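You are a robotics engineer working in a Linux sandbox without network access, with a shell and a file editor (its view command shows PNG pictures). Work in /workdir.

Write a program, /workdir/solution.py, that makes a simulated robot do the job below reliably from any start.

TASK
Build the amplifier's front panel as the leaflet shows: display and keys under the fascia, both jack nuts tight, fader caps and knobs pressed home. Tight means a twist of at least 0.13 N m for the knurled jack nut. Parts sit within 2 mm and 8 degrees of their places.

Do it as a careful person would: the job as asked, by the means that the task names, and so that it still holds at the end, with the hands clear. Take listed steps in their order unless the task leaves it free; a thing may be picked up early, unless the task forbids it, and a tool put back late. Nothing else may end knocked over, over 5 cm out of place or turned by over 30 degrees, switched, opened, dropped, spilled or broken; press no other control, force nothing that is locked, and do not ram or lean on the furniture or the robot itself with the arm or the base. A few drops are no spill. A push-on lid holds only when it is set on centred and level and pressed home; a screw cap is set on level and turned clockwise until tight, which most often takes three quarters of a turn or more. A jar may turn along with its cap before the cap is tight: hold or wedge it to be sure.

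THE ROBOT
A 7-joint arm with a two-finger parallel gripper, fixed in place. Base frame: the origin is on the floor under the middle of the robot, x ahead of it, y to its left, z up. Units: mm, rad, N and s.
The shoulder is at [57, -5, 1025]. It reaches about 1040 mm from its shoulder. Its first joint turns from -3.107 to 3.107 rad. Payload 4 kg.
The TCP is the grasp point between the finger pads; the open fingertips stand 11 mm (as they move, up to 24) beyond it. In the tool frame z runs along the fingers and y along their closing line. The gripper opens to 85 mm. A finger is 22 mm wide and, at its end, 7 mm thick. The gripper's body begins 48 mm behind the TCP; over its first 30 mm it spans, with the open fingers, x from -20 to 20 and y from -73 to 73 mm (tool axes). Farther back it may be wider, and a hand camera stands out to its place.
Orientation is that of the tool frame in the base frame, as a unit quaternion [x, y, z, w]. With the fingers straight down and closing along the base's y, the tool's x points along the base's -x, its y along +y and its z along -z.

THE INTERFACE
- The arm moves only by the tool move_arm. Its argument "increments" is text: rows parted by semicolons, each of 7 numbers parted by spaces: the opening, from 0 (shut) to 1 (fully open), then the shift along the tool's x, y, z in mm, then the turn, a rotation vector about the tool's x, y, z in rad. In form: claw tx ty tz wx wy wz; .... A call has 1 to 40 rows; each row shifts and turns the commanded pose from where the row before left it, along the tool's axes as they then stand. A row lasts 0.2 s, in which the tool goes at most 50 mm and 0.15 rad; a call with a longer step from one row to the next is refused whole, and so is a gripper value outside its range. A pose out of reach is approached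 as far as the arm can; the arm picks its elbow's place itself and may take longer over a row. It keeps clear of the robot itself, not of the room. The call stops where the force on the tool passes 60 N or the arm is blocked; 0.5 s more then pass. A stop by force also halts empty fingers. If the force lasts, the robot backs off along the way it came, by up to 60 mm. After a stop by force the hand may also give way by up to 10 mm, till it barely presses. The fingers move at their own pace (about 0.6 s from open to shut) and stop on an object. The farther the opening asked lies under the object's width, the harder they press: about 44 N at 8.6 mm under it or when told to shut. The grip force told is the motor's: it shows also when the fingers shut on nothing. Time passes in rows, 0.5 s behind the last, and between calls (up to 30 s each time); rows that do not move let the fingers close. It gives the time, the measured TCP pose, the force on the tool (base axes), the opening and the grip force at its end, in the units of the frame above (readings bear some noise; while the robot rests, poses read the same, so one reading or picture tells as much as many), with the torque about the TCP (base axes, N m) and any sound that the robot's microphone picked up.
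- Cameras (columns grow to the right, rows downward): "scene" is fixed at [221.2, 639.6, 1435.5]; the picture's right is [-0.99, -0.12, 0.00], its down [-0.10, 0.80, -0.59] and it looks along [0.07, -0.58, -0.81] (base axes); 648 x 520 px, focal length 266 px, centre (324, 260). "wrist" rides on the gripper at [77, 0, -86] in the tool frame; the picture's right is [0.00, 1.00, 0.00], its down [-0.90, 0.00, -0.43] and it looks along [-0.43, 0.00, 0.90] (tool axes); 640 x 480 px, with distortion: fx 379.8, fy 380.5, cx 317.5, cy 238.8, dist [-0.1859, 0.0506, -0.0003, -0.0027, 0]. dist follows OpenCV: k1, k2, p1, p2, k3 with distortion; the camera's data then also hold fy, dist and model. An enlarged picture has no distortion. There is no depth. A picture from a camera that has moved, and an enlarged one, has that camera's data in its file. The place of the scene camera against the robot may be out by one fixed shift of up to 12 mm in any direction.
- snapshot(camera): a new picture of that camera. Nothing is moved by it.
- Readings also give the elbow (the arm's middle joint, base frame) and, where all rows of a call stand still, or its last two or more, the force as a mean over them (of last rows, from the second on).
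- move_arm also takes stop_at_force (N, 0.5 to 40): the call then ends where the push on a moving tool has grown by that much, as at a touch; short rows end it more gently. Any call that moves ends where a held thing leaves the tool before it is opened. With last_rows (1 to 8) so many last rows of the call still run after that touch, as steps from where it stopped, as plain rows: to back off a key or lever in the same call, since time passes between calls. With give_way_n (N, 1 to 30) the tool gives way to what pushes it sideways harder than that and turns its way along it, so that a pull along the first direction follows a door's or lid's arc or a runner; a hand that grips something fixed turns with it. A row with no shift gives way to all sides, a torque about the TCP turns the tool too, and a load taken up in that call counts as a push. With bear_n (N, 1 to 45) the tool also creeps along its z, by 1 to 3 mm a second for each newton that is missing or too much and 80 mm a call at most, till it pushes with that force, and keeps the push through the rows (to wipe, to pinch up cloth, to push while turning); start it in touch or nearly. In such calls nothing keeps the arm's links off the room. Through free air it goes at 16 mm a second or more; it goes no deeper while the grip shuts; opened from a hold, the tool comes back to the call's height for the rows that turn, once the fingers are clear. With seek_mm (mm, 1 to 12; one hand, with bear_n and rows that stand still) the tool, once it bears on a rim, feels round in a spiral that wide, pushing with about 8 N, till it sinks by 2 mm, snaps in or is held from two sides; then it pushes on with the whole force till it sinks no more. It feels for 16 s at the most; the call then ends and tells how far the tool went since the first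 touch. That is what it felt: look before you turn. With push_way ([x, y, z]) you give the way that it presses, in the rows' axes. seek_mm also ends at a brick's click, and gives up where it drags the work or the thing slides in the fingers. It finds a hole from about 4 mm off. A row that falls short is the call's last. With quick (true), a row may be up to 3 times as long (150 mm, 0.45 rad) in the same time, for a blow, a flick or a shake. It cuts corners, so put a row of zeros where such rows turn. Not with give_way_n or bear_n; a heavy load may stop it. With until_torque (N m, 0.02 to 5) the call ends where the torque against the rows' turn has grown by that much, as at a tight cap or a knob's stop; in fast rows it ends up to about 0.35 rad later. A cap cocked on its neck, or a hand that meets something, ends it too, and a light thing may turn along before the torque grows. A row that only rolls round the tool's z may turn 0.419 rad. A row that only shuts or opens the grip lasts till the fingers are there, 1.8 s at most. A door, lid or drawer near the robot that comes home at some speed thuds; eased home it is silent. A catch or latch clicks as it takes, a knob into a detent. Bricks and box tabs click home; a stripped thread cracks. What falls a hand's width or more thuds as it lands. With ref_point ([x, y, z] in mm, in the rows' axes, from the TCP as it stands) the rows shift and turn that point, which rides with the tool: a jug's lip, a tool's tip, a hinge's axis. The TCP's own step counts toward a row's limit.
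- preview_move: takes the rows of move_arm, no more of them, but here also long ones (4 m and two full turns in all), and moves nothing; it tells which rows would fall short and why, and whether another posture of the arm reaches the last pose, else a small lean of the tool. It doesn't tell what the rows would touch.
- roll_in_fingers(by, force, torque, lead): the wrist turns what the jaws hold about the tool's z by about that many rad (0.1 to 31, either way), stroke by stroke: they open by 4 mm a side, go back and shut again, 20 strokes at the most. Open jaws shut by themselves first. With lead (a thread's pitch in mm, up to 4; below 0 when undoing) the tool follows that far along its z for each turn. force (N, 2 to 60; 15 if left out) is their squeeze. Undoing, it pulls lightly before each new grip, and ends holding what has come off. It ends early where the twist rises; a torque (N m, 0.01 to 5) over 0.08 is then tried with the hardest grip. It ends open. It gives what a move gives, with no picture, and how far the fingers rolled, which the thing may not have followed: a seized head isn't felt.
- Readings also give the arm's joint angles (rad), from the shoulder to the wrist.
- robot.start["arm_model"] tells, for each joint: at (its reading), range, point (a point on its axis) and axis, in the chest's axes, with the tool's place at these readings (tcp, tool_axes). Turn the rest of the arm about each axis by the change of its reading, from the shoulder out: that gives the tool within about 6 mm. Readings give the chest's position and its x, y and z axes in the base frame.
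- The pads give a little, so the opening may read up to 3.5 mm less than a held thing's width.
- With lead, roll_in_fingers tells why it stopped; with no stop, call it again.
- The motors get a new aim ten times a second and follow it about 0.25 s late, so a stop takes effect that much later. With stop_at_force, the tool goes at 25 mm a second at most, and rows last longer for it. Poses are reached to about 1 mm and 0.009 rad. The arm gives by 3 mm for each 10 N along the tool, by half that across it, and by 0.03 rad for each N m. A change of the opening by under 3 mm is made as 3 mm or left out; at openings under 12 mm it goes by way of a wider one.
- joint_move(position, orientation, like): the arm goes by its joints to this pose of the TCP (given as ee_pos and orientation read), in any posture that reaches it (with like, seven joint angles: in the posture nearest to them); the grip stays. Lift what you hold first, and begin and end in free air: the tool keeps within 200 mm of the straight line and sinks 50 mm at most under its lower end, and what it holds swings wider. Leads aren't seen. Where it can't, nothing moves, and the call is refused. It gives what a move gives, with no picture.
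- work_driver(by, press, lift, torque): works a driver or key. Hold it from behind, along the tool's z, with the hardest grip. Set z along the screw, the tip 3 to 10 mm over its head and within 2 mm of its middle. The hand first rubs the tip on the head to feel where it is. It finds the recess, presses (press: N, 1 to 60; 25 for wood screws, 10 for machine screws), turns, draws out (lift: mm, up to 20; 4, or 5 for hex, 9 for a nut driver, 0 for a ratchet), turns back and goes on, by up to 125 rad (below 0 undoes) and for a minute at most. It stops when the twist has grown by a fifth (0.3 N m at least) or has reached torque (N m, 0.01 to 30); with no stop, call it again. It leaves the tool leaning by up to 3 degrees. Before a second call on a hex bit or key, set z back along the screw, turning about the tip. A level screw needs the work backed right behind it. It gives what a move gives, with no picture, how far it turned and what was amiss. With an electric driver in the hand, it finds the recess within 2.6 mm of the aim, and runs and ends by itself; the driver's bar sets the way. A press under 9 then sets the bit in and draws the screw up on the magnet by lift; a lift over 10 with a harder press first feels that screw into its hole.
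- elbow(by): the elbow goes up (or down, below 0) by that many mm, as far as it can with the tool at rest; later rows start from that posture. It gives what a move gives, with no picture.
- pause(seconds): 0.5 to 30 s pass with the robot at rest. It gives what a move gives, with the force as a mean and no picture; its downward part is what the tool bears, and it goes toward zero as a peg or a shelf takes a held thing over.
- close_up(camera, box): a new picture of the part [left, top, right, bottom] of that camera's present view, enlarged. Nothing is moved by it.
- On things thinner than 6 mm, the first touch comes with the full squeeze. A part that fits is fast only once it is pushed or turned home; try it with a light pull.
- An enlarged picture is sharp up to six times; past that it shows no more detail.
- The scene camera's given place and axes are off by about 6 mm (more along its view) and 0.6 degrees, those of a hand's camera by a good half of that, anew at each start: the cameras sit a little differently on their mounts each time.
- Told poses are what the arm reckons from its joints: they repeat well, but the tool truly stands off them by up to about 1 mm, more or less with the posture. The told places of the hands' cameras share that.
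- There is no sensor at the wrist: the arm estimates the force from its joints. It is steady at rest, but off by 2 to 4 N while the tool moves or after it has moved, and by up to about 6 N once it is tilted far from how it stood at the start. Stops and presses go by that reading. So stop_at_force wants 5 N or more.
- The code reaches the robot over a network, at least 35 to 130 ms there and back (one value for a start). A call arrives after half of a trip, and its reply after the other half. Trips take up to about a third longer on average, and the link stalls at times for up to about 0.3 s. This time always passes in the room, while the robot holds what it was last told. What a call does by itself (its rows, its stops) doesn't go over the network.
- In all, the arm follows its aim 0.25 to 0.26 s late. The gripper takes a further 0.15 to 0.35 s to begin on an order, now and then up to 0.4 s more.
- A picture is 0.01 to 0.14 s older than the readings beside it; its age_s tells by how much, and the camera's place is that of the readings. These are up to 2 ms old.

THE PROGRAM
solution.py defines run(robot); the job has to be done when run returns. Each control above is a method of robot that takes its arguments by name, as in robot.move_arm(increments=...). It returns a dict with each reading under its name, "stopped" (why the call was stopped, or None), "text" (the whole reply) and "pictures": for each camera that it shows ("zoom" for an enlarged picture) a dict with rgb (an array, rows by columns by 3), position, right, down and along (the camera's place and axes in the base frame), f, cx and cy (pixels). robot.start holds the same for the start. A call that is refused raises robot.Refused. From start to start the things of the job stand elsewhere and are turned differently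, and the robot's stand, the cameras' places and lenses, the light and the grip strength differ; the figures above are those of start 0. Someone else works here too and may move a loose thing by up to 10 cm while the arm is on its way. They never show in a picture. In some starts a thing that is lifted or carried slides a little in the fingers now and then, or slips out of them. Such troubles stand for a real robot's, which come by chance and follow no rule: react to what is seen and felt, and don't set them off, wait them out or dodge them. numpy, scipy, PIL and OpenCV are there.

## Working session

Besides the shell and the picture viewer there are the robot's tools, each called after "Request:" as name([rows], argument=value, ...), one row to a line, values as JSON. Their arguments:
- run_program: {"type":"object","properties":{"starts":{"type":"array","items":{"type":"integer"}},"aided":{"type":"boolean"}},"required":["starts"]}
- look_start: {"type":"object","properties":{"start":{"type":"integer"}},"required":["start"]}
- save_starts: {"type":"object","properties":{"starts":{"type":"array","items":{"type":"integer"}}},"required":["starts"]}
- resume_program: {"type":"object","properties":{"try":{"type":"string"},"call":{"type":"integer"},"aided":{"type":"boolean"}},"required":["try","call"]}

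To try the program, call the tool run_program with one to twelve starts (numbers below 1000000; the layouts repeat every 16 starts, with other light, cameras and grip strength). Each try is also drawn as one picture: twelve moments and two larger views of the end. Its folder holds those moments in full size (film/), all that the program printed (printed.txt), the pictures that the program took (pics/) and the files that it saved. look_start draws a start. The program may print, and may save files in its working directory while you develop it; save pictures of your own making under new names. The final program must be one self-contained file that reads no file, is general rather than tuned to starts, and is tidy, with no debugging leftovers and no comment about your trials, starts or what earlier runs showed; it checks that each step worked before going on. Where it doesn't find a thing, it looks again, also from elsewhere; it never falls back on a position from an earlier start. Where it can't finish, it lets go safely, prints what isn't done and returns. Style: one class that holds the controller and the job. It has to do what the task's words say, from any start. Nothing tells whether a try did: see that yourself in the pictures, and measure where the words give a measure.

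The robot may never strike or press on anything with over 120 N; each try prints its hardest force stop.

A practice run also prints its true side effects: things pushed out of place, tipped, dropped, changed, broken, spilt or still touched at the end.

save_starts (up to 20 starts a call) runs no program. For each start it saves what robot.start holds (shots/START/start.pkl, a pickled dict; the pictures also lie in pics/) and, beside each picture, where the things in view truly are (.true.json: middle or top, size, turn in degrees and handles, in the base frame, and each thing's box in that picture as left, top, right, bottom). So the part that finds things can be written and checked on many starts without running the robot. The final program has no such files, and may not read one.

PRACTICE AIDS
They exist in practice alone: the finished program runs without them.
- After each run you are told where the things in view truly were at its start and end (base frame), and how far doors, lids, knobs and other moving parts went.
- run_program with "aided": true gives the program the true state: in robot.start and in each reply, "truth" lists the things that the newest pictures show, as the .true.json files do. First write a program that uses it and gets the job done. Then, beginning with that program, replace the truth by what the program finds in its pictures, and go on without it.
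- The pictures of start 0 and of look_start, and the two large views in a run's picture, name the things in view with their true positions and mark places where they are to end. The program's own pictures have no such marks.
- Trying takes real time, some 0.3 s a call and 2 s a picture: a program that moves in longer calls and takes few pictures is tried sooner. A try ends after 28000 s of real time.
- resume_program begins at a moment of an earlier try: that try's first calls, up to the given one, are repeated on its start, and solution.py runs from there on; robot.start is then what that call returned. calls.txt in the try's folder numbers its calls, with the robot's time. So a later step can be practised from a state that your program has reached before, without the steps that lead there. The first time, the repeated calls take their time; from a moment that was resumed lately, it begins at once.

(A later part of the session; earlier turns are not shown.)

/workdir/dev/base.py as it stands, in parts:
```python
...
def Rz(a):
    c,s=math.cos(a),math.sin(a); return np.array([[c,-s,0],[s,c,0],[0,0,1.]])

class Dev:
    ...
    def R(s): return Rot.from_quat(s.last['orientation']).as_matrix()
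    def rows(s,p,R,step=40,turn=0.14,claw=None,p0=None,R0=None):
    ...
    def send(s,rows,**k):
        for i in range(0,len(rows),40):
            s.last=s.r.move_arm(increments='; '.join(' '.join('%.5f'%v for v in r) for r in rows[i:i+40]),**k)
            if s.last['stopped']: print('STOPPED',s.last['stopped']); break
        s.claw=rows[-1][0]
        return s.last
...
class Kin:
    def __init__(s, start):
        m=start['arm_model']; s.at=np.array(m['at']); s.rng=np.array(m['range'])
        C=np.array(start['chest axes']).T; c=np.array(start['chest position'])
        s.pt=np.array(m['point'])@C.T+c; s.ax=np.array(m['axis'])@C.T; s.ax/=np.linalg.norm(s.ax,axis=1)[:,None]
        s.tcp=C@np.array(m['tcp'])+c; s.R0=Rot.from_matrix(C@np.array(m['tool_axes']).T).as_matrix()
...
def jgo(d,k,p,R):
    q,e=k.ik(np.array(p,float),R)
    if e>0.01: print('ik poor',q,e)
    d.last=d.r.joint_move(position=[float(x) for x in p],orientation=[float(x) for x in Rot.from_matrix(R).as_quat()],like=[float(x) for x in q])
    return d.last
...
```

Request:
run_program(starts=[5], aided=true)

```text
start 5: the program ran to its end; ended at 123 s after 100 calls; force stops 0; side effects: none; picture: runs/005_start5/film.png
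truly, at the start (base frame, mm): fascia plate middle [529.0, 132.0, 766.0], turned -51.0 degrees; display module middle [383.0, 434.0, 758.0], turned 31.0 degrees; key cap middle [448.0, 466.0, 758.0], turned -56.0 degrees; key cap middle [480.0, 428.0, 758.0], turned -51.0 degrees; key cap middle [512.0, 389.0, 758.0], turned -46.0 degrees; key cap middle [422.0, 412.0, 758.0], turned -56.0 degrees; key cap middle [453.0, 374.0, 758.0], turned -51.0 degrees; knurled jack nut middle [346.0, 370.0, 753.0], turned -51.0 degrees; knurled jack nut middle [380.0, 334.0, 753.0], turned 22.0 degrees; fader cap middle [386.0, 156.0, 756.0], turned -55.0 degrees; fader cap middle [421.0, 114.0, 756.0], turned -51.0 degrees; fader cap middle [456.0, 71.0, 756.0], turned -47.0 degrees; fader cap middle [491.0, 29.0, 756.0], turned -55.0 degrees; fader cap middle [519.0, 5.0, 756.0], turned 154.0 degrees; tone knob middle [730.0, 6.0, 758.0], turned -51.0 degrees; tone knob middle [756.0, -57.0, 758.0], turned -51.0 degrees
truly, at the end (base frame, mm): fascia plate middle [565.0, 83.0, 766.0], turned -51.0 degrees; display module middle [383.0, 434.0, 758.0], turned 31.0 degrees; key cap middle [448.0, 466.0, 758.0], turned -56.0 degrees; key cap middle [480.0, 428.0, 758.0], turned -51.0 degrees; key cap middle [512.0, 389.0, 758.0], turned -46.0 degrees; key cap middle [422.0, 412.0, 758.0], turned -56.0 degrees; key cap middle [453.0, 374.0, 758.0], turned -51.0 degrees; knurled jack nut middle [346.0, 370.0, 753.0], turned -51.0 degrees; knurled jack nut middle [380.0, 334.0, 753.0], turned 22.0 degrees; fader cap middle [386.0, 156.0, 756.0], turned -55.0 degrees; fader cap middle [421.0, 114.0, 756.0], turned -51.0 degrees; fader cap middle [456.0, 71.0, 756.0], turned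 -47.0 degrees; fader cap middle [491.0, 29.0, 756.0], turned -55.0 degrees; fader cap middle [519.0, 5.0, 756.0], turned 154.0 degrees; volume knob middle [804.0, 56.0, 759.0], turned 156.0 degrees; control board middle [630.0, 214.0, 776.0], turned -51.0 degrees
.1 ] [ 1.34 -3.77  1.76] F [-1.7, -1.9, 0.5] 7.9
zero err [-0.3   0.56  0.  ] [ 1.34 -3.77  1.76] F [-1.7, -1.8, 0.5] 8.7
zero err [-0.3   0.56  0.  ] [ 1.34 -3.77  1.76] F [-1.7, -1.9, 0.5] 9.4
pause err [-0.3   0.56  0.  ] [ 1.34 -3.77  1.76] F [-1.7, -1.8, 0.5] 12.0
x+.3 err [ 0.78  0.02 -0.  ] [ 1.34 -3.77  1.76] F [-2.1, -2.1, 0.5] 12.8
x+.3 err [0.57 0.11 0.2 ] [ 1.34 -3.77  1.76] F [-2.1, -2.1, 0.4] 13.5
x+.3 err [0.57 0.11 0.1 ] [ 1.34 -3.77  1.76] F [-2.0, -2.1, 0.5] 14.3
x+.3 err [0.57 0.11 0.1 ] [ 1.34 -3.77  1.76] F [-2.0, -2.2, 0.4] 15.1
y-.3 err [ 1.7  -0.01 -0.01] [ 1.34 -3.77  1.76] F [-1.7, -2.0, 0.4] 15.9
y-.3 err [1.56 0.   0.19] [ 1.34 -3.77  1.76] F [-1.6, -2.1, 0.2] 16.6
y-.3 err [ 1.34 -1.32  0.3 ] [ 1.34 -3.77  1.76] F [-1.2, -2.0, 0.4] 17.4
y-.3 err [ 1.44 -1.12  0.2 ] [ 1.34 -3.77  1.76] F [-1.2, -2.0, 0.5] 18.2
rz err [ 1.36 -1.18  0.3 ] [ 1.34 -3.77  1.76] F [-1.3, -1.9, 0.4] 18.9
rz err [ 1.36 -1.18  0.3 ] [ 1.34 -3.77  1.76] F [-1.2, -2.0, 0.5] 19.7
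rz err [ 1.41 -1.27  0.3 ] [ 1.34 -3.77  9.97] F [-0.9, -1.9, 1.1] 20.5
servo err [ 0.03  0.31 -0.4 ] [-2.67  7.54  1.76] F [-0.9, -1.9, 0.2] 21.3
servo err [-0.33 -0.36  0.3 ] [ 1.34 -3.77  1.76] F [-1.7, -0.5, -0.1] 22.0
servo err [-0.33 -0.37 -0.4 ] [ 1.34 -3.77 -7.12] F [-0.9, -0.7, 0.0] 22.8
servo err [1.13 0.69 0.31] [-2.67  7.54  1.76] F [-0.1, -1.2, 0.3] 23.6
servo0 err [-0.92 -0.14  0.1 ] [ 2.55 -1.22 -0.12] F [-0.5, -0.4, 0.6] 24.6
servo1 err [-0.05  0.05 -0.1 ] [ 1.33 -3.77 -0.12] F [-1.4, -1.4, -0.4] 25.3
servo2 err [ 0.09  0.03 -0.8 ] [ 2.55 -1.22 -0.12] F [-1.1, -1.5, -0.7] 26.1
servo3 err [ 0.01 -0.03  0.4 ] [-6.32 -0.12 -0.12] F [-0.9, -1.8, 0.4] 26.9
zero err [0.03 0.11 0.6 ] [-6.32 -0.12 -0.12] F [-0.9, -1.8, 0.2] 28.1
servo0 err [ 0.45 -0.65 -0.  ] [-5.65 -2.   -0.12] F [-1.0, -1.7, 1.2] 29.0
servo1 err [-0.74  0.82 -0.21] [ 6.87  4.56 -2.68] F [-0.5, -1.7, 0.1] 29.8
servo2 err [ 0.45 -0.65 -0.5 ] [-4.44  0.55  8.08] F [-1.1, -1.4, 0.7] 30.6
servo3 err [-0.19  0.63  1.1 ] [ 5.11 -2.44 -2.68] F [-0.6, -1.1, -0.6] 31.3
zero err [-0.19  0.63  0.8 ] [ 3.22 -3.1  -0.12] F [-0.6, -0.9, -0.8] 32.5
servo0 err [-0.3  -0.72  0.1 ] [ 4.44 -0.55 -2.68] F [-0.5, -0.7, -0.6] 33.5
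servo1 err [ 0.27  0.64 -0.2 ] [-5.77  4.32 -2.68] F [-1.0, -0.1, -0.1] 34.2
servo2 err [-0.11 -0.32 -0.6 ] [ 4.44 -0.55 -2.68] F [-0.6, -0.7, -0.9] 35.0
servo3 err [ 0.43 -0.52  0.4 ] [-3.22  3.1   5.53] F [-0.9, -0.6, -0.6] 35.8
zero err [0.31 0.28 0.5 ] [-2.55  1.22  5.53] F [0.0, -1.4, -0.5] 37.0
```

```bash
cd /workdir; cp runs/005_start5/data.pkl dev/data5.pkl; cat > dev/e4.py <<'EOF'
def run(robot):
    d=Dev(robot); k=Kin(robot.start)
    p=np.array([560.,200,950]); R=Rz(math.radians(30))@np.diag([1,-1,-1.])
    jgo(d,k,p,R)
    cp,cR=p.copy(),R.copy()
    def step(dp,dw,tag,n=1):
        nonlocal cp,cR
        p1=cp+dp; R1=Rot.from_rotvec(dw).as_matrix()@cR
        d.send(d.rows(p1,R1,p0=cp,R0=cR)+[[1,0,0,0,0,0,0]]*(n-1)); cp,cR=p1,R1
        print(tag,'cmd',cp-p,Rot.from_matrix(cR@R.T).as_rotvec()*1000,'meas',d.p-p,Rot.from_matrix(d.R@R.T).as_rotvec()*1000,d.last['joint angles'])
    step(np.zeros(3),np.zeros(3),'0')
    for ax in range(3):
        for sg in (1,-1):
            for i in range(12): step(np.eye(3)[ax]*0.25*sg,np.zeros(3),'t%d'%ax)
    for ax in (2,0):
        for sg in (1,-1):
            for i in range(10): step(np.zeros(3),np.eye(3)[ax]*0.002*sg,'r%d'%ax)
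    rng=np.random.default_rng(0)
    for i in range(12):
        dp=rng.uniform(-10,10,3); step(dp,np.zeros(3),'big',3); step(-dp,np.zeros(3),'back',3)
EOF
cat dev/base.py dev/e4.py > solution.py
```

```text
(no output)
```

Request:
run_program(starts=[5])

```text
start 5: the program ran to its end; ended at 123 s after 138 calls; force stops 0; side effects: none; picture: runs/006_start5/film.png
truly, at the start (base frame, mm): fascia plate middle [529.0, 132.0, 766.0], turned -51.0 degrees; display module middle [383.0, 434.0, 758.0], turned 31.0 degrees; key cap middle [448.0, 466.0, 758.0], turned -56.0 degrees; key cap middle [480.0, 428.0, 758.0], turned -51.0 degrees; key cap middle [512.0, 389.0, 758.0], turned -46.0 degrees; key cap middle [422.0, 412.0, 758.0], turned -56.0 degrees; key cap middle [453.0, 374.0, 758.0], turned -51.0 degrees; knurled jack nut middle [346.0, 370.0, 753.0], turned -51.0 degrees; knurled jack nut middle [380.0, 334.0, 753.0], turned 22.0 degrees; fader cap middle [386.0, 156.0, 756.0], turned -55.0 degrees; fader cap middle [421.0, 114.0, 756.0], turned -51.0 degrees; fader cap middle [456.0, 71.0, 756.0], turned -47.0 degrees; fader cap middle [491.0, 29.0, 756.0], turned -55.0 degrees; fader cap middle [519.0, 5.0, 756.0], turned 154.0 degrees; tone knob middle [730.0, 6.0, 758.0], turned -51.0 degrees; tone knob middle [756.0, -57.0, 758.0], turned -51.0 degrees
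truly, at the end (base frame, mm): fascia plate middle [529.0, 132.0, 766.0], turned -51.0 degrees; display module middle [383.0, 434.0, 758.0], turned 31.0 degrees; key cap middle [448.0, 466.0, 758.0], turned -56.0 degrees; key cap middle [480.0, 428.0, 758.0], turned -51.0 degrees; key cap middle [512.0, 389.0, 758.0], turned -46.0 degrees; key cap middle [422.0, 412.0, 758.0], turned -56.0 degrees; key cap middle [453.0, 374.0, 758.0], turned -51.0 degrees; knurled jack nut middle [346.0, 370.0, 753.0], turned -51.0 degrees; knurled jack nut middle [380.0, 334.0, 753.0], turned 22.0 degrees; fader cap middle [386.0, 156.0, 756.0], turned -55.0 degrees; fader cap middle [421.0, 114.0, 756.0], turned -51.0 degrees; fader cap middle [456.0, 71.0, 756.0], turned -47.0 degrees; fader cap middle [491.0, 29.0, 756.0], turned -55.0 degrees; fader cap middle [519.0, 5.0, 756.0], turned 154.0 degrees; tone knob middle [730.0, 6.0, 758.0], turned -51.0 degrees; tone knob middle [678.0, -57.0, 758.0], turned -51.0 degrees
4 0.3] [-0.52  1.93  0.31] [0.368, 0.627, -0.028, 1.288, 0.017, 1.227, 0.126]
back cmd [0. 0. 0.] [-0. -0. -0.] meas [0.  0.2 0. ] [0.   0.   0.31] [0.363, 0.62, -0.028, 1.302, 0.017, 1.22, 0.133]
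big cmd [ 8.7   6.32 -9.95] [-0. -0. -0.] meas [ 8.4  6.2 -9.8] [-0.52  1.93  0.31] [0.368, 0.651, -0.028, 1.278, 0.017, 1.215, 0.127]
back cmd [0. 0. 0.] [-0. -0. -0.] meas [-0.3 -0.1  0.2] [0.   0.   0.31] [0.361, 0.618, -0.03, 1.306, 0.017, 1.218, 0.133]
big cmd [ 7.15 -9.33  4.59] [-0. -0. -0.] meas [ 7.4 -8.9  4.5] [-0.52  1.93  0.31] [0.342, 0.623, -0.028, 1.281, 0.017, 1.239, 0.154]
back cmd [0. 0. 0.] [-0. -0. -0.] meas [-0.4  0.   0.6] [0.   0.   0.31] [0.361, 0.618, -0.03, 1.304, 0.017, 1.22, 0.131]
big cmd [-6.49  7.26  0.83] [-0. -0. -0.] meas [-6.6  7.7  1.1] [0.   0.   0.31] [0.379, 0.611, -0.031, 1.316, 0.019, 1.216, 0.113]
back cmd [0. 0. 0.] [-0. -0. -0.] meas [ 0.1  0.  -0.2] [-0.52  1.93  0.31] [0.361, 0.62, -0.03, 1.304, 0.019, 1.22, 0.131]
big cmd [-4.01 -1.55 -9.43] [-0. -0. -0.] meas [-4.2 -1.5 -9.2] [0.   0.   0.31] [0.361, 0.616, -0.031, 1.34, 0.019, 1.187, 0.131]
back cmd [0. 0. 0.] [-0. -0. -0.] meas [-0.5 -0.3 -0.1] [0.   0.   0.31] [0.36, 0.618, -0.03, 1.306, 0.019, 1.218, 0.133]
big cmd [-7.51  3.41  2.94] [-0. -0. -0.] meas [-7.1  3.5  2.5] [0.   0.   0.31] [0.372, 0.604, -0.031, 1.321, 0.019, 1.216, 0.119]
back cmd [0. 0. 0.] [-0. -0. -0.] meas [ 0.3 -0.3  0. ] [-0.52  1.93  0.31] [0.36, 0.62, -0.031, 1.304, 0.019, 1.22, 0.131]
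big cmd [ 2.31 -2.33  9.94] [-0. -0. -0.] meas [ 2.  -2.5  9.7] [0.   0.   0.31] [0.354, 0.613, -0.031, 1.281, 0.019, 1.248, 0.138]
back cmd [0. 0. 0.] [-0. -0. -0.] meas [-0.6 -0.2 -0.1] [-0.52  1.93  0.31] [0.36, 0.618, -0.031, 1.306, 0.019, 1.218, 0.131]
big cmd [9.62 3.71 3.01] [-0. -0. -0.] meas [9.4 3.3 2.9] [-0.52  1.93  0.31] [0.361, 0.641, -0.031, 1.255, 0.019, 1.248, 0.133]
back cmd [0. 0. 0.] [-0. -0. -0.] meas [ 0.7 -0.2  0.5] [0.   0.   0.31] [0.36, 0.62, -0.031, 1.302, 0.019, 1.222, 0.131]
big cmd [ 3.77 -2.22 -7.3 ] [-0. -0. -0.] meas [ 4.  -2.  -7.3] [-0.52  1.93  0.31] [0.354, 0.632, -0.031, 1.304, 0.021, 1.206, 0.136]
back cmd [0. 0. 0.] [-0. -0. -0.] meas [ 0.   0.3 -0.4] [0.   0.   0.31] [0.36, 0.62, -0.033, 1.304, 0.021, 1.218, 0.129]
big cmd [ 4.43  0.51 -3.8 ] [-0. -0. -0.] meas [ 4.6  0.6 -4. ] [-0.52  1.93  0.31] [0.358, 0.632, -0.031, 1.293, 0.021, 1.218, 0.133]
back cmd [0. 0. 0.] [-0. -0. -0.] meas [-0.4  0.2  0.2] [0.   0.   0.31] [0.36, 0.618, -0.033, 1.306, 0.021, 1.22, 0.129]
```

```bash
cd /workdir; cat runs/006_start5/printed.txt | sed 's/  */ /g' | cut -d'[' -f1-5 | awk 'NR<=26 || (NR>=50 && NR<=200)'
```

```text
0 cmd [0. 0. 0.] [0. 0. 0.] meas [0.2 0. 0.1] [-0.52 1.93 0.31] 
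t0 cmd [0.25 0. 0. ] [0. 0. 0.] meas [0.3 0. 0.2] [-0.52 1.93 0.31] 
t0 cmd [0.5 0. 0. ] [0. 0. 0.] meas [0.3 0. 0.1] [-0.52 1.93 0.31] 
t0 cmd [0.75 0. 0. ] [0. 0. 0.] meas [0.3 0. 0.1] [-0.52 1.93 0.31] 
t0 cmd [1. 0. 0.] [0. 0. 0.] meas [0.3 0. 0.1] [-0.52 1.93 0.31] 
t0 cmd [1.25 0. 0. ] [0. 0. 0.] meas [ 1.2 -0.6 0.2] [-0.52 1.93 0.31] 
t0 cmd [1.5 0. 0. ] [0. 0. 0.] meas [1.7 0.5 0. ] [-0.52 1.93 0.31] 
t0 cmd [1.75 0. 0. ] [0. 0. 0.] meas [ 1.7 0.4 -0.1] [-0.52 1.93 0.31] 
t0 cmd [2. 0. 0.] [0. 0. 0.] meas [1.7 0.4 0. ] [-0.52 1.93 0.31] 
t0 cmd [2.25 0. 0. ] [0. 0. 0.] meas [ 1.7 0.4 -0.1] [-0.52 1.93 0.31] 
t0 cmd [2.5 0. 0. ] [0. 0. 0.] meas [ 1.7 0.4 -0.1] [-0.52 1.93 0.31] 
t0 cmd [2.75 0. 0. ] [0. 0. 0.] meas [ 2.6 -0.4 -0.1] [-0.52 1.93 0.31] 
t0 cmd [3. 0. 0.] [0. 0. 0.] meas [ 2.5 -0.3 -0.1] [-0.52 1.93 0.31] 
t0 cmd [2.75 0. 0. ] [0. 0. 0.] meas [ 2.5 -0.4 0. ] [-0.52 1.93 0.31] 
t0 cmd [2.5 0. 0. ] [0. 0. 0.] meas [ 2.5 -0.3 -0.1] [-0.52 1.93 0.31] 
t0 cmd [2.25 0. 0. ] [0. 0. 0.] meas [ 1.8 0.3 -0.4] [-0.52 1.93 0.31] 
t0 cmd [2. 0. 0.] [0. 0. 0.] meas [ 1.8 0.4 -0.1] [0. 0. 0.31] 
t0 cmd [1.75 0. 0. ] [0. 0. 0.] meas [ 1.8 0.4 -0.2] [-0.52 1.93 0.31] 
t0 cmd [1.5 0. 0. ] [0. 0. 0.] meas [ 1.8 0.4 -0.2] [-0.52 1.93 0.31] 
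t0 cmd [1.25 0. 0. ] [0. 0. 0.] meas [ 1.8 0.4 -0.2] [-0.52 1.93 0.31] 
t0 cmd [1. 0. 0.] [0. 0. 0.] meas [ 0.2 0. -0.1] [0. 0. 0.31] 
t0 cmd [0.75 0. 0. ] [0. 0. 0.] meas [ 1. -0.1 -0.1] [-0.52 1.93 0.31] 
t0 cmd [0.5 0. 0. ] [0. 0. 0.] meas [ 1. -0.1 -0.1] [-0.52 1.93 0.31] 
t0 cmd [0.25 0. 0. ] [0. 0. 0.] meas [ 1. -0.1 -0.1] [-0.52 1.93 0.31] 
t0 cmd [0. 0. 0.] [0. 0. 0.] meas [-0.5 -0.5 -0.1] [0. 0. 0.31] 
t1 cmd [0. 0.25 0. ] [0. 0. 0.] meas [-0.4 -0.4 -0.1] [-0.52 1.93 0.31] 
t2 cmd [0. 0. 0.25] [0. 0. 0.] meas [0.1 0.5 0.1] [-0.52 1.93 0.31] 
t2 cmd [0. 0. 0.5] [0. 0. 0.] meas [0.1 0.5 0.1] [-0.52 1.93 0.31] 
t2 cmd [0. 0. 0.75] [0. 0. 0.] meas [-0.5 -0.3 1.1] [0. 0. 0.31] 
t2 cmd [0. 0. 1.] [0. 0. 0.] meas [-0.4 -0.2 0.9] [-0.52 1.93 0.31] 
t2 cmd [0. 0. 1.25] [0. 0. 0.] meas [-0.5 -0.2 0.8] [-0.52 1.93 0.31] 
t2 cmd [0. 0. 1.5] [0. 0. 0.] meas [-0.4 -0.2 0.9] [-0.52 1.93 0.31] 
t2 cmd [0. 0. 1.75] [0. 0. 0.] meas [-0.4 -0.2 0.9] [-0.52 1.93 0.31] 
t2 cmd [0. 0. 2.] [0. 0. 0.] meas [-0.4 -0.2 0.9] [-0.52 1.93 0.31] 
t2 cmd [0. 0. 2.25] [0. 0. 0.] meas [-0.3 -0.3 2. ] [0. 0. 0.31] 
t2 cmd [0. 0. 2.5] [0. 0. 0.] meas [-0.3 -0.3 1.9] [-0.52 1.93 0.31] 
t2 cmd [0. 0. 2.75] [0. 0. 0.] meas [-0.3 -0.3 1.9] [-0.52 1.93 0.31] 
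t2 cmd [0. 0. 3.] [0. 0. 0.] meas [-0.3 -0.3 1.9] [-0.52 1.93 0.31] 
t2 cmd [0. 0. 2.75] [0. 0. 0.] meas [-0.3 -0.3 1.9] [-0.52 1.93 0.31] 
t2 cmd [0. 0. 2.5] [0. 0. 0.] meas [-0.3 -0.3 1.9] [-0.52 1.93 0.31] 
t2 cmd [0. 0. 2.25] [0. 0. 0.] meas [-0.3 -0.3 1.9] [-0.52 1.93 0.31] 
t2 cmd [0. 0. 2.] [0. 0. 0.] meas [-0.3 -0.3 1.9] [-0.52 1.93 0.31] 
t2 cmd [0. 0. 1.75] [0. 0. 0.] meas [-0.3 -0.3 1.9] [-0.52 1.93 0.31] 
t2 cmd [0. 0. 1.5] [0. 0. 0.] meas [-0.7 -0.3 0.9] [-0.52 1.93 0.31] 
t2 cmd [0. 0. 1.25] [0. 0. 0.] meas [-0.6 -0.3 1. ] [-0.52 1.93 0.31] 
t2 cmd [0. 0. 1.] [0. 0. 0.] meas [-0.6 -0.3 1. ] [-0.52 1.93 0.31] 
t2 cmd [0. 0. 0.75] [0. 0. 0.] meas [-0.6 -0.3 1. ] [-0.52 1.93 0.31] 
t2 cmd [0. 0. 0.5] [0. 0. 0.] meas [-0.6 -0.3 1. ] [-0.52 1.93 0.31] 
t2 cmd [0. 0. 0.25] [0. 0. 0.] meas [-0.4 -0.3 -0.1] [-0.52 1.93 0.31] 
t2 cmd [0. 0. 0.] [0. 0. 0.] meas [-0.3 -0.2 0. ] [-0.52 1.93 0.31] 
r2 cmd [0. 0. 0.] [0. 0. 2.] meas [-0.3 -0.2 0. ] [-0.52 1.93 0.31] 
r2 cmd [0. 0. 0.] [0. 0. 4.] meas [-0.3 -0.2 0. ] [-0.52 1.93 0.31] 
r2 cmd [0. 0. 0.] [0. 0. 6.] meas [-0.3 -0.3 0. ] [-0.52 1.93 8.55] 
r2 cmd [0. 0. 0.] [0. 0. 8.] meas [-0.3 -0.2 0. ] [-0.52 1.93 8.55] 
r2 cmd [0. 0. 0.] [ 0. 0. 10.] meas [-0.3 -0.2 0. ] [-0.52 1.93 8.55] 
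r2 cmd [0. 0. 0.] [ 0. 0. 12.] meas [-0.3 -0.2 0. ] [-0.52 1.93 8.55] 
r2 cmd [0. 0. 0.] [ 0. 0. 14.] meas [-0.3 -0.2 0. ] [-0.52 1.93 8.55] 
r2 cmd [0. 0. 0.] [ 0. 0. 16.] meas [-0.3 -0.3 0. ] [-0.52 1.93 16.8 ] 
r2 cmd [0. 0. 0.] [ 0. 0. 18.] meas [-0.3 -0.2 0. ] [-0.52 1.93 16.8 ] 
r2 cmd [0. 0. 0.] [ 0. 0. 20.] meas [-0.3 -0.3 0. ] [-0.52 1.93 16.8 ] 
r2 cmd [0. 0. 0.] [ 0. 0. 18.] meas [-0.3 -0.3 0. ] [-0.52 1.93 16.8 ] 
r2 cmd [0. 0. 0.] [ 0. 0. 16.] meas [-0.3 -0.3 0. ] [-0.52 1.93 16.8 ] 
r2 cmd [0. 0. 0.] [ 0. 0. 14.] meas [-0.3 -0.3 0. ] [-0.52 1.93 16.8 ] 
r2 cmd [0. 0. 0.] [ 0. 0. 12.] meas [-0.3 -0.2 0. ] [-0.52 1.93 8.55] 
r2 cmd [0. 0. 0.] [ 0. 0. 10.] meas [-0.3 -0.3 0.1] [0. 0. 8.55] 
r2 cmd [0. 0. 0.] [0. 0. 8.] meas [-0.3 -0.3 0. ] [-0.52 1.93 8.55] 
r2 cmd [0. 0. 0.] [0. 0. 6.] meas [-0.3 -0.3 0. ] [-0.52 1.93 8.55] 
r2 cmd [0. 0. 0.] [0. 0. 4.] meas [-0.3 -0.3 0. ] [-0.52 1.93 8.55] 
r2 cmd [0. 0. 0.] [0. 0. 2.] meas [-0.3 -0.2 0. ] [-0.52 1.93 0.31] 
r2 cmd [0. 0. 0.] [ 0. 0. -0.] meas [-0.3 -0.3 0.1] [0. 0. 0.31] 
r0 cmd [0. 0. 0.] [ 2. 0. -0.] meas [-0.3 -0.3 0.1] [-0.52 1.93 0.31] 
r0 cmd [0. 0. 0.] [ 4. 0. -0.] meas [-0.3 -0.3 0. ] [-0.52 1.93 0.31] 
r0 cmd [0. 0. 0.] [ 6. 0. -0.] meas [0.1 0.5 0.2] [ 7.35 -4.24 0.31] 
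r0 cmd [0. 0. 0.] [ 8. 0. -0.] meas [0.2 0.5 0.2] [ 7.35 -4.24 0.31] 
r0 cmd [0. 0. 0.] [10. 0. -0.] meas [0.2 0.5 0.1] [ 7.35 -4.24 0.31] 
r0 cmd [0. 0. 0.] [12. 0. -0.] meas [0.4 0.6 0.1] [11.59 3.11 0.31] 
r0 cmd [0. 0. 0.] [14. 0. -0.] meas [0.3 0.5 0.1] [11.59 3.11 0.31] 
r0 cmd [0. 0. 0.] [16. 0. -0.] meas [0.3 0.4 0.4] [18.94 -1.14 0.31] 
r0 cmd [0. 0. 0.] [18. 0. -0.] meas [0.2 0.4 0.3] [18.94 -1.14 0.31] 
r0 cmd [0. 0. 0.] [20. 0. -0.] meas [0.2 0.4 0.2] [18.94 -1.14 0.31] 
r0 cmd [0. 0. 0.] [18. 0. -0.] meas [0.2 0.4 0.2] [18.94 -1.14 0.31] 
r0 cmd [0. 0. 0.] [16. 0. -0.] meas [0.2 0.4 0.2] [18.94 -1.14 0.31] 
r0 cmd [0. 0. 0.] [14. 0. -0.] meas [0.2 0.4 0.2] [18.94 -1.14 0.31] 
r0 cmd [0. 0. 0.] [12. 0. -0.] meas [0.4 0.5 0.1] [11.59 3.11 0.31] 
r0 cmd [0. 0. 0.] [10. 0. -0.] meas [0.3 0.5 0.2] [11.59 3.11 0.31] 
r0 cmd [0. 0. 0.] [ 8. 0. -0.] meas [0.3 0.5 0.3] [11.59 3.11 0.31] 
r0 cmd [0. 0. 0.] [ 6. 0. -0.] meas [0.2 0.4 0.4] [ 7.35 -4.24 0.31] 
r0 cmd [0. 0. 0.] [ 4. 0. -0.] meas [0.2 0.6 0.3] [ 7.35 -4.24 0.31] 
r0 cmd [0. 0. 0.] [ 2. -0. -0.] meas [-0.3 -0.2 0.1] [0. 0. 0.31] 
r0 cmd [0. 0. 0.] [-0. -0. -0.] meas [-0.4 -0.2 0.1] [0. 0. 0.31] 
big cmd [ 2.74 -4.6 -9.18] [-0. -0. -0.] meas [ 2.3 -4.7 -9.5] [-0.52 1.93 0.31] 
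back cmd [0. 0. 0.] [-0. -0. -0.] meas [-0.2 -0.3 0.1] [0. 0. 0.31] 
big cmd [-9.67 6.27 8.26] [-0. -0. -0.] meas [-9.8 6.3 8.6] [0. 0. 0.31] 
back cmd [0. 0. 0.] [-0. -0. -0.] meas [ 0.2 0.2 -0.3] [-0.52 1.93 0.31] 
big cmd [2.13 4.59 0.87] [-0. -0. -0.] meas [2. 4.4 0.3] [-0.52 1.93 0.31] 
back cmd [0. 0. 0.] [-0. -0. -0.] meas [0. 0.2 0. ] [0. 0. 0.31] 
big cmd [ 8.7 6.32 -9.95] [-0. -0. -0.] meas [ 8.4 6.2 -9.8] [-0.52 1.93 0.31] 
back cmd [0. 0. 0.] [-0. -0. -0.] meas [-0.3 -0.1 0.2] [0. 0. 0.31] 
big cmd [ 7.15 -9.33 4.59] [-0. -0. -0.] meas [ 7.4 -8.9 4.5] [-0.52 1.93 0.31] 
back cmd [0. 0. 0.] [-0. -0. -0.] meas [-0.4 0. 0.6] [0. 0. 0.31] 
big cmd [-6.49 7.26 0.83] [-0. -0. -0.] meas [-6.6 7.7 1.1] [0. 0. 0.31] 
back cmd [0. 0. 0.] [-0. -0. -0.] meas [ 0.1 0. -0.2] [-0.52 1.93 0.31] 
big cmd [-4.01 -1.55 -9.43] [-0. -0. -0.] meas [-4.2 -1.5 -9.2] [0. 0. 0.31] 
back cmd [0. 0. 0.] [-0. -0. -0.] meas [-0.5 -0.3 -0.1] [0. 0. 0.31] 
big cmd [-7.51 3.41 2.94] [-0. -0. -0.] meas [-7.1 3.5 2.5] [0. 0. 0.31] 
back cmd [0. 0. 0.] [-0. -0. -0.] meas [ 0.3 -0.3 0. ] [-0.52 1.93 0.31] 
big cmd [ 2.31 -2.33 9.94] [-0. -0. -0.] meas [ 2. -2.5 9.7] [0. 0. 0.31] 
back cmd [0. 0. 0.] [-0. -0. -0.] meas [-0.6 -0.2 -0.1] [-0.52 1.93 0.31] 
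big cmd [9.62 3.71 3.01] [-0. -0. -0.] meas [9.4 3.3 2.9] [-0.52 1.93 0.31] 
back cmd [0. 0. 0.] [-0. -0. -0.] meas [ 0.7 -0.2 0.5] [0. 0. 0.31] 
big cmd [ 3.77 -2.22 -7.3 ] [-0. -0. -0.] meas [ 4. -2. -7.3] [-0.52 1.93 0.31] 
back cmd [0. 0. 0.] [-0. -0. -0.] meas [ 0. 0.3 -0.4] [0. 0. 0.31] 
big cmd [ 4.43 0.51 -3.8 ] [-0. -0. -0.] meas [ 4.6 0.6 -4. ] [-0.52 1.93 0.31] 
back cmd [0. 0. 0.] [-0. -0. -0.] meas [-0.4 0.2 0.2] [0. 0. 0.31] 
```

```bash
cd /workdir; cat > dev/vis0.py <<'EOF'
import numpy as np, cv2, pickle, math
from scipy.spatial.transform import Rotation as Rot
np.set_printoptions(precision=2, suppress=True, linewidth=200)
def Rz(a):
    c,s=math.cos(a),math.sin(a); return np.array([[c,-s,0],[s,c,0],[0,0,1.]])
def camof(pic,he=np.zeros(6)):
    R=np.array([pic['right'],pic['down'],pic['along']],float).T
    u,s,vt=np.linalg.svd(R); R=u@vt
    return np.array(pic['position'])+R@he[:3], R@Rot.from_rotvec(he[3:]).as_matrix()
def proj(pic,P,he=np.zeros(6)):
    c,R=camof(pic,he); Q=(P-c)@R
    x,y=Q[...,0]/Q[...,2],Q[...,1]/Q[...,2]
    if pic.get('dist') is not None:
        k1,k2,p1,p2,k3=pic['dist']; r2=x*x+y*y; k=1+r2*(k1+r2*(k2+r2*k3))
        x,y=x*k+2*p1*x*y+p2*(r2+2*x*x), y*k+p1*(r2+2*y*y)+2*p2*x*y
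    return np.stack([pic['f']*x+pic['cx'],pic.get('fy',pic['f'])*y+pic['cy']],-1)
def ortho(pic,o,B,u0,u1,v0,v1,z,s,he=np.zeros(6)):
    U,V=np.meshgrid(np.arange(u0,u1,1/s),np.arange(v1,v0,-1/s))
    P=o+np.stack([U,V,np.full_like(U,z)],-1)@B.T
    m=proj(pic,P,he).astype(np.float32)
    return cv2.remap(pic['rgb'],m[...,0],m[...,1],cv2.INTER_LINEAR)
def grid(im,u0,v1,s,step=10):
    im=im.copy()
    for u in range(int(math.ceil(u0/step))*step,int(u0+im.shape[1]/s),step):
        x=int((u-u0)*s); im[:8,x]=(255,255,0); im[::4,x]=(255,255,0)
        if u%20==0: cv2.putText(im,str(u),(x-10,20),0,0.35,(255,0,0))
    for v in range(int(v1//step)*step,int(v1-im.shape[0]/s),-step):
        y=int((v1-v)*s); im[y,::4]=(255,255,0); cv2.putText(im,str(v),(0,y+4),0,0.35,(255,0,0))
    return im
def save(f,im): cv2.imwrite(f,im[...,::-1])
EOF
python3 -c "
import sys; sys.path.insert(0,'dev')
from vis0 import *
D=pickle.load(open('dev/data5.pkl','rb')); B,o=D['B'],D['o']; data=D['data']
for i,d in enumerate(data): print(i,d['tag'],B.T@(d['p']-o),d['pic']['f'],end=' | ')
print(data[8]['pic'].keys())
oc=np.array([630,214,749.]); of=np.array([565,83,749.])
a=grid(ortho(data[0]['pic'],oc,B,-180,180,-60,60,35,3.6),-180,60,3.6)
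b=grid(ortho(data[23]['pic'],of,B,-180,180,-50,50,2,3.6),-180,50,3.6)
c=grid(ortho(data[20]['pic'],of,B,-180,180,-50,50,2,3.6),-180,50,3.6)
save('pics/o.png',np.vstack([a,b,c]))
"
```

```text
0 roll [  0.36  75.24 149.6 ] 379.8 | 1 roll [ -0.3   74.11 150.6 ] 379.8 | 2 roll [  0.69  75.49 149.8 ] 379.8 | 3 roll [ -0.    75.28 150.1 ] 379.8 | 4 roll [ -0.    75.28 149.4 ] 379.8 | 5 roll [ -0.42  75.23 149.6 ] 379.8 | 6 roll [ -0.42  75.23 149.6 ] 379.8 | 7 board [ -0.49  75.15 149.5 ] 532.6 | 8 board [ -0.49  75.15 149.5 ] 532.6 | 9 board [-119.89   95.03   89.4 ] 532.6 | 10 board [-39.58  95.36  89.7 ] 532.6 | 11 board [-40.    74.98  89.9 ] 532.6 | 12 board [-40.96  94.93  89.7 ] 532.6 | 13 board [ 7.02 94.43 89.8 ] 532.6 | 14 board [ 7.16 94.44 90.  ] 532.6 | 15 board [39.65 95.16 90.2 ] 532.6 | 16 board [81.35 94.07 89.9 ] 532.6 | 17 board [81.42 94.14 90.1 ] 532.6 | 18 board [120.62  95.21  90.1 ] 532.6 | 19 fascia [128.58 -35.28  79.7 ] 532.6 | 20 fascia [130.43 -54.28  79.3 ] 532.6 | 21 fascia [129.98 -35.13  80.6 ] 532.6 | 22 fascia [  0.03 -34.64  80.6 ] 532.6 | 23 fascia [ -0.05 -54.77  80.6 ] 532.6 | 24 fascia [ -0.03 -35.36  80.9 ] 532.6 | 25 fascia [-129.99  -35.51   80.3 ] 532.6 | 26 fascia [-129.42  -55.14   80.6 ] 532.6 | 27 fascia [-130.37  -34.55   80.7 ] 532.6 | 28 pitch [ -4.94  70.14 139.8 ] 379.8 | 29 pitch [  0.64  74.63 139.4 ] 379.8 | 30 tilt [ -0.31  75.53 139.6 ] 379.8 | 31 tilt [  0.42  74.68 139.9 ] 379.8 | dict_keys(['position', 'right', 'down', 'along', 'f', 'cx', 'cy', 'age_s', 'rgb'])
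```

View /workdir/pics/o.png

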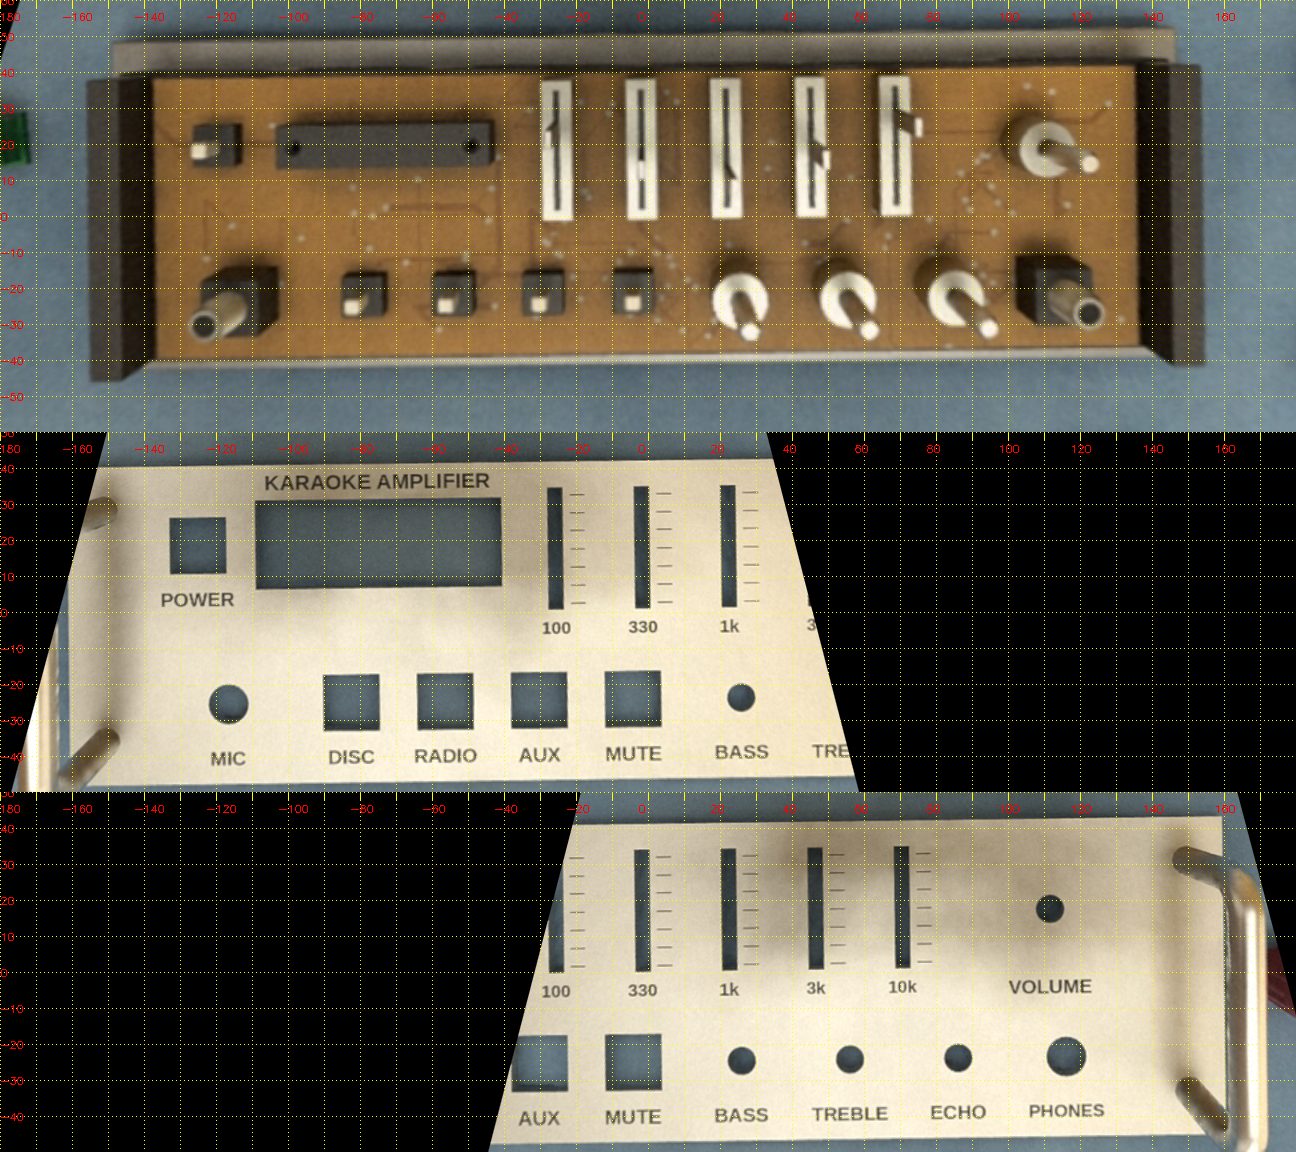

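```bash
cd /workdir; cat > dev/fit0.py <<'EOF'
from vis0 import *
from scipy.optimize import least_squares
def seg(a,b,n):
    a,b=np.array(a,float),np.array(b,float); t=(np.arange(n)+0.5)/n*0.8+0.1
    d=(b-a)/np.linalg.norm(b-a)
    return np.hstack([a+t[:,None]*(b-a),np.tile(d,(n,1))])
def rect(u,v,z,w,h,nu=4,nv=4):
    c=[(u-w/2,v-h/2,z),(u+w/2,v-h/2,z),(u+w/2,v+h/2,z),(u-w/2,v+h/2,z)]
    return np.vstack([seg(c[i],c[(i+1)%4],nv if i%2 else nu) for i in range(4)])
def circ(u,v,z,dia,n=12):
    a=np.arange(n)*2*np.pi/n
    return np.c_[u+dia/2*np.cos(a),v+dia/2*np.sin(a),np.full(n,z),-np.sin(a),np.cos(a),np.zeros(n)]
def search(pic,img,E,pol,he,rng):
    p=proj(pic,E[:,:3],he); t=proj(pic,E[:,:3]+0.2*E[:,3:6],he)-p; t/=np.linalg.norm(t,axis=1)[:,None]+1e-9
    n=np.c_[-t[:,1],t[:,0]]  # outward for ccw seen from above
    s=np.arange(-rng-1,rng+1.01,0.5)
    prof=0
    for k in (-1.5,0,1.5):
        m=(p[:,None]+k*t[:,None]+s[None,:,None]*n[:,None]).astype(np.float32)
        prof=prof+cv2.remap(img,m[...,0],m[...,1],cv2.INTER_LINEAR)/3
    g=prof[:,2:]-prof[:,:-2]; s=s[1:-1]
    lum=g.mean(2)*math.sqrt(3)
    mag=np.where(pol[:,None]==0,np.linalg.norm(g,axis=2),np.maximum(lum*pol[:,None],0))
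    w=mag*np.exp(-0.5*(s/rng)**2)
    pk=np.zeros_like(w,bool); pk[:,1:-1]=(mag[:,1:-1]>=mag[:,:-2])&(mag[:,1:-1]>=mag[:,2:])
    i=np.clip(np.argmax(w*pk,1),1,len(s)-2); r=np.arange(len(p))
    a,b,c=mag[r,i-1],mag[r,i],mag[r,i+1]
    off=s[i]+0.5*np.clip(0.5*(a-c)/np.minimum(a-2*b+c,-1e-6),-.5,.5)
    h,wd=img.shape[:2]
    ok=pk[r,i]&(b>4)&(p[:,0]>rng+2)&(p[:,0]<wd-rng-3)&(p[:,1]>rng+2)&(p[:,1]<h-rng-3)
    if pic.get('dist') is not None: ok&=(p[:,1]<295)|((p[:,0]>200)&(p[:,0]<435))
    c0,R=camof(pic,he); Q=(E[:,:3]-c0)@R; ok&=np.hypot(Q[:,0],Q[:,1])<1.25*Q[:,2]
    return p+off[:,None]*n,n,ok,b
def place(E,o,R):
    return np.c_[E[:,:3]@R.T+o,E[:,3:6]@R.T]
def bundle(views,P,free,model,ranges,pv=0,verbose=True):
    """model(P,i)->(edges in base, polarity)"""
    imgs=[cv2.GaussianBlur(v['rgb'].astype(np.float32),(0,0),0.7) for v in views]
    HE=['hx','hy','hz','ha','hb','hc']
    def he(P,i): return np.array([P[k]+P.get(f'{k}_{i}',0) for k in HE])*[1,1,1,1e-3,1e-3,1e-3]
    free=list(free)
    if pv:
        for i in range(len(views)):
            for k in HE[:3]: P.setdefault(f'{k}_{i}',0.); free.append(f'{k}_{i}')
    for rng in ranges:
        obs=[]
        M=model(P)
        for i,v in enumerate(views):
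            E,pol=M[:2]; q,n,ok,b=search(v,imgs[i],E,pol,he(P,i),rng*v['f']/380); obs.append((q[ok],n[ok],ok))
        def res(x):
            Q=dict(P); Q.update(zip(free,x)); E=model(Q)[0]
            r=[((proj(v,E[ok,:3],he(Q,i))-q)*n).sum(1) for i,(v,(q,n,ok)) in enumerate(zip(views,obs))]
            r.append(np.array([(Q[k]-P[k])*0.02 for k in free]))
            if pv: r.append(np.array([Q[k]*pv for k in free if '_' in k and k[:2] in HE]))
            return np.concatenate(r)
        o=least_squares(res,[P[k] for k in free],loss='cauchy',f_scale=max(0.3,rng/5),max_nfev=8,diff_step=None)
        P.update(zip(free,o.x))
        if verbose: print(rng,len(o.fun),'median',np.median(abs(o.fun)).round(3))
    return lambda i:he(P,i)
def draw(v,E,he,sc=2):
    im=cv2.resize(v['rgb'],None,fx=sc,fy=sc,interpolation=cv2.INTER_CUBIC)
    for p in proj(v,E[:,:3],he):
        if abs(p).max()<2000: cv2.circle(im,(int(round((p[0]+.5)*sc*16-8)),int(round((p[1]+.5)*sc*16-8))),16,(255,0,255),-1,cv2.LINE_AA,4)
    return im
def pack(L):
    return np.vstack([e for e,p in L]),np.concatenate([np.full(len(e),p) for e,p in L])
EOF
cat > dev/g1.py <<'EOF'
from fit0 import *
D=pickle.load(open('dev/data5.pkl','rb')); data=D['data']
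views=[d['pic'] for d in data[19:28]]+[data[i]['pic'] for i in (0,1,2,3,4,5,6,28,29,30,31)]
P=dict(hx=0,hy=0,hz=0,ha=0,hb=0,hc=0,x=565,y=83,z=751,yaw=-50.4,rx=0,ry=0,W=320,H=88,v1=20,v2=-22,up=-125,ud=-74,dw=68,dh=24.5,kw=15.5,uk=-82,pk=26,uf=-25,pf=24,fw=4,fh=34,ut=26,pt=30,td=7.5,uv=112,uj0=-116,uj1=116,jd=11,vf=20,vv=20,vd=20)
def model(P):
    L=[(rect(0,0,0,P['W'],P['H'],24,6),-1),(rect(P['up'],P['v1'],0,P['kw'],P['kw']),1),(rect(P['ud'],P['vd'],0,P['dw'],P['dh'],8,4),1)]
    L+=[(rect(P['uk']+P['pk']*i,P['v2'],0,P['kw'],P['kw']),1) for i in range(4)]
    L+=[(rect(P['uf']+P['pf']*i,P['vf'],0,P['fw'],P['fh'],1,5),1) for i in range(5)]
    L+=[(circ(P['ut']+P['pt']*i,P['v2'],0,P['td']),1) for i in range(3)]+[(circ(P['uv'],P['vv'],0,P['td']),1)]
    L+=[(circ(P[k],P['v2'],0,P['jd']),1) for k in('uj0','uj1')]
    E,pol=pack(L)
    return place(E,[P['x'],P['y'],P['z']],Rz(math.radians(P['yaw']))@Rot.from_rotvec([P['rx']/1e3,P['ry']/1e3,0]).as_matrix()),pol
he=bundle(views,P,['hx','hy','hz','ha','hb','hc','x','y','z','yaw'],model,[7,5,3])
he=bundle(views,P,[k for k in P if k not in('W',)],model,[3,2,1.5])
print({k:round(float(v),2) for k,v in P.items()})
he=bundle(views,P,[k for k in P if k not in('W',)],model,[1.5,1.5],pv=2)
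print({k:round(float(v),2) for k,v in P.items() if '_' not in k})
for i in range(len(views)): print(i,camof(views[i])[1]@[P[f'{k}_{i}'] for k in('hx','hy','hz')])
pickle.dump(P,open('dev/P_fascia.pkl','wb'))
save('pics/o.png',draw(views[4],model(P)[0],he(4)))
EOF
time python3 dev/g1.py
```

```text
7 2445 median 0.733
5 2354 median 0.585
3 2094 median 0.455
3 2112 median 0.369
2 2018 median 0.316
1.5 1970 median 0.28
{'hx': 0.05, 'hy': -1.59, 'hz': -1.92, 'ha': -0.8, 'hb': -0.57, 'hc': 4.92, 'x': 564.66, 'y': 83.04, 'z': 752.05, 'yaw': -50.75, 'rx': -3.11, 'ry': 2.87, 'W': 320.0, 'H': 88.27, 'v1': 20.4, 'v2': -22.01, 'up': -124.06, 'ud': -74.08, 'dw': 68.33, 'dh': 27.37, 'kw': 15.59, 'uk': -82.09, 'pk': 26.1, 'uf': -24.88, 'pf': 24.05, 'fw': 4.25, 'fh': 33.86, 'ut': 26.2, 'pt': 30.12, 'td': 7.64, 'uv': 112.54, 'uj0': -116.12, 'uj1': 116.63, 'jd': 10.84, 'vf': 20.04, 'vv': 19.26, 'vd': 20.64}
1.5 2087 median 0.145
1.5 2087 median 0.138
{'hx': 0.11, 'hy': -1.19, 'hz': -1.77, 'ha': -0.78, 'hb': -0.77, 'hc': 4.76, 'x': 564.74, 'y': 82.96, 'z': 752.57, 'yaw': -50.67, 'rx': -2.4, 'ry': 1.74, 'W': 320.0, 'H': 88.1, 'v1': 20.71, 'v2': -21.97, 'up': -124.05, 'ud': -74.08, 'dw': 68.23, 'dh': 26.76, 'kw': 15.61, 'uk': -82.06, 'pk': 25.99, 'uf': -25.09, 'pf': 23.99, 'fw': 4.23, 'fh': 33.81, 'ut': 25.91, 'pt': 29.98, 'td': 7.64, 'uv': 111.86, 'uj0': -116.03, 'uj1': 115.89, 'jd': 10.85, 'vf': 19.99, 'vv': 19.06, 'vd': 20.91}
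0 [-0.41  0.52  0.23]
1 [0.22 0.26 0.03]
2 [-0.27  0.41 -0.45]
3 [-0.35  0.07  0.41]
4 [ 0.39 -0.16 -0.01]
5 [ 0.17 -0.11  0.23]
6 [ 0.28 -0.34  0.22]
7 [-0.13 -0.14 -0.01]
8 [ 0.17 -0.6   0.46]
9 [ 0.17  0.06 -0.14]
10 [-0.05 -0.01 -0.04]
11 [-0.06  0.   -0.02]
12 [-0.04  0.03  0.01]
13 [0.12 0.16 0.06]
14 [0.06 0.12 0.04]
15 [0.06 0.08 0.02]
16 [-0.09  0.08 -0.06]
17 [ 0.1  -0.56 -0.49]
18 [-0.07 -0.35 -0.21]
19 [-0.03 -0.06 -0.01]
real	0m6.386s
user	0m9.731s
sys	0m0.240s
```

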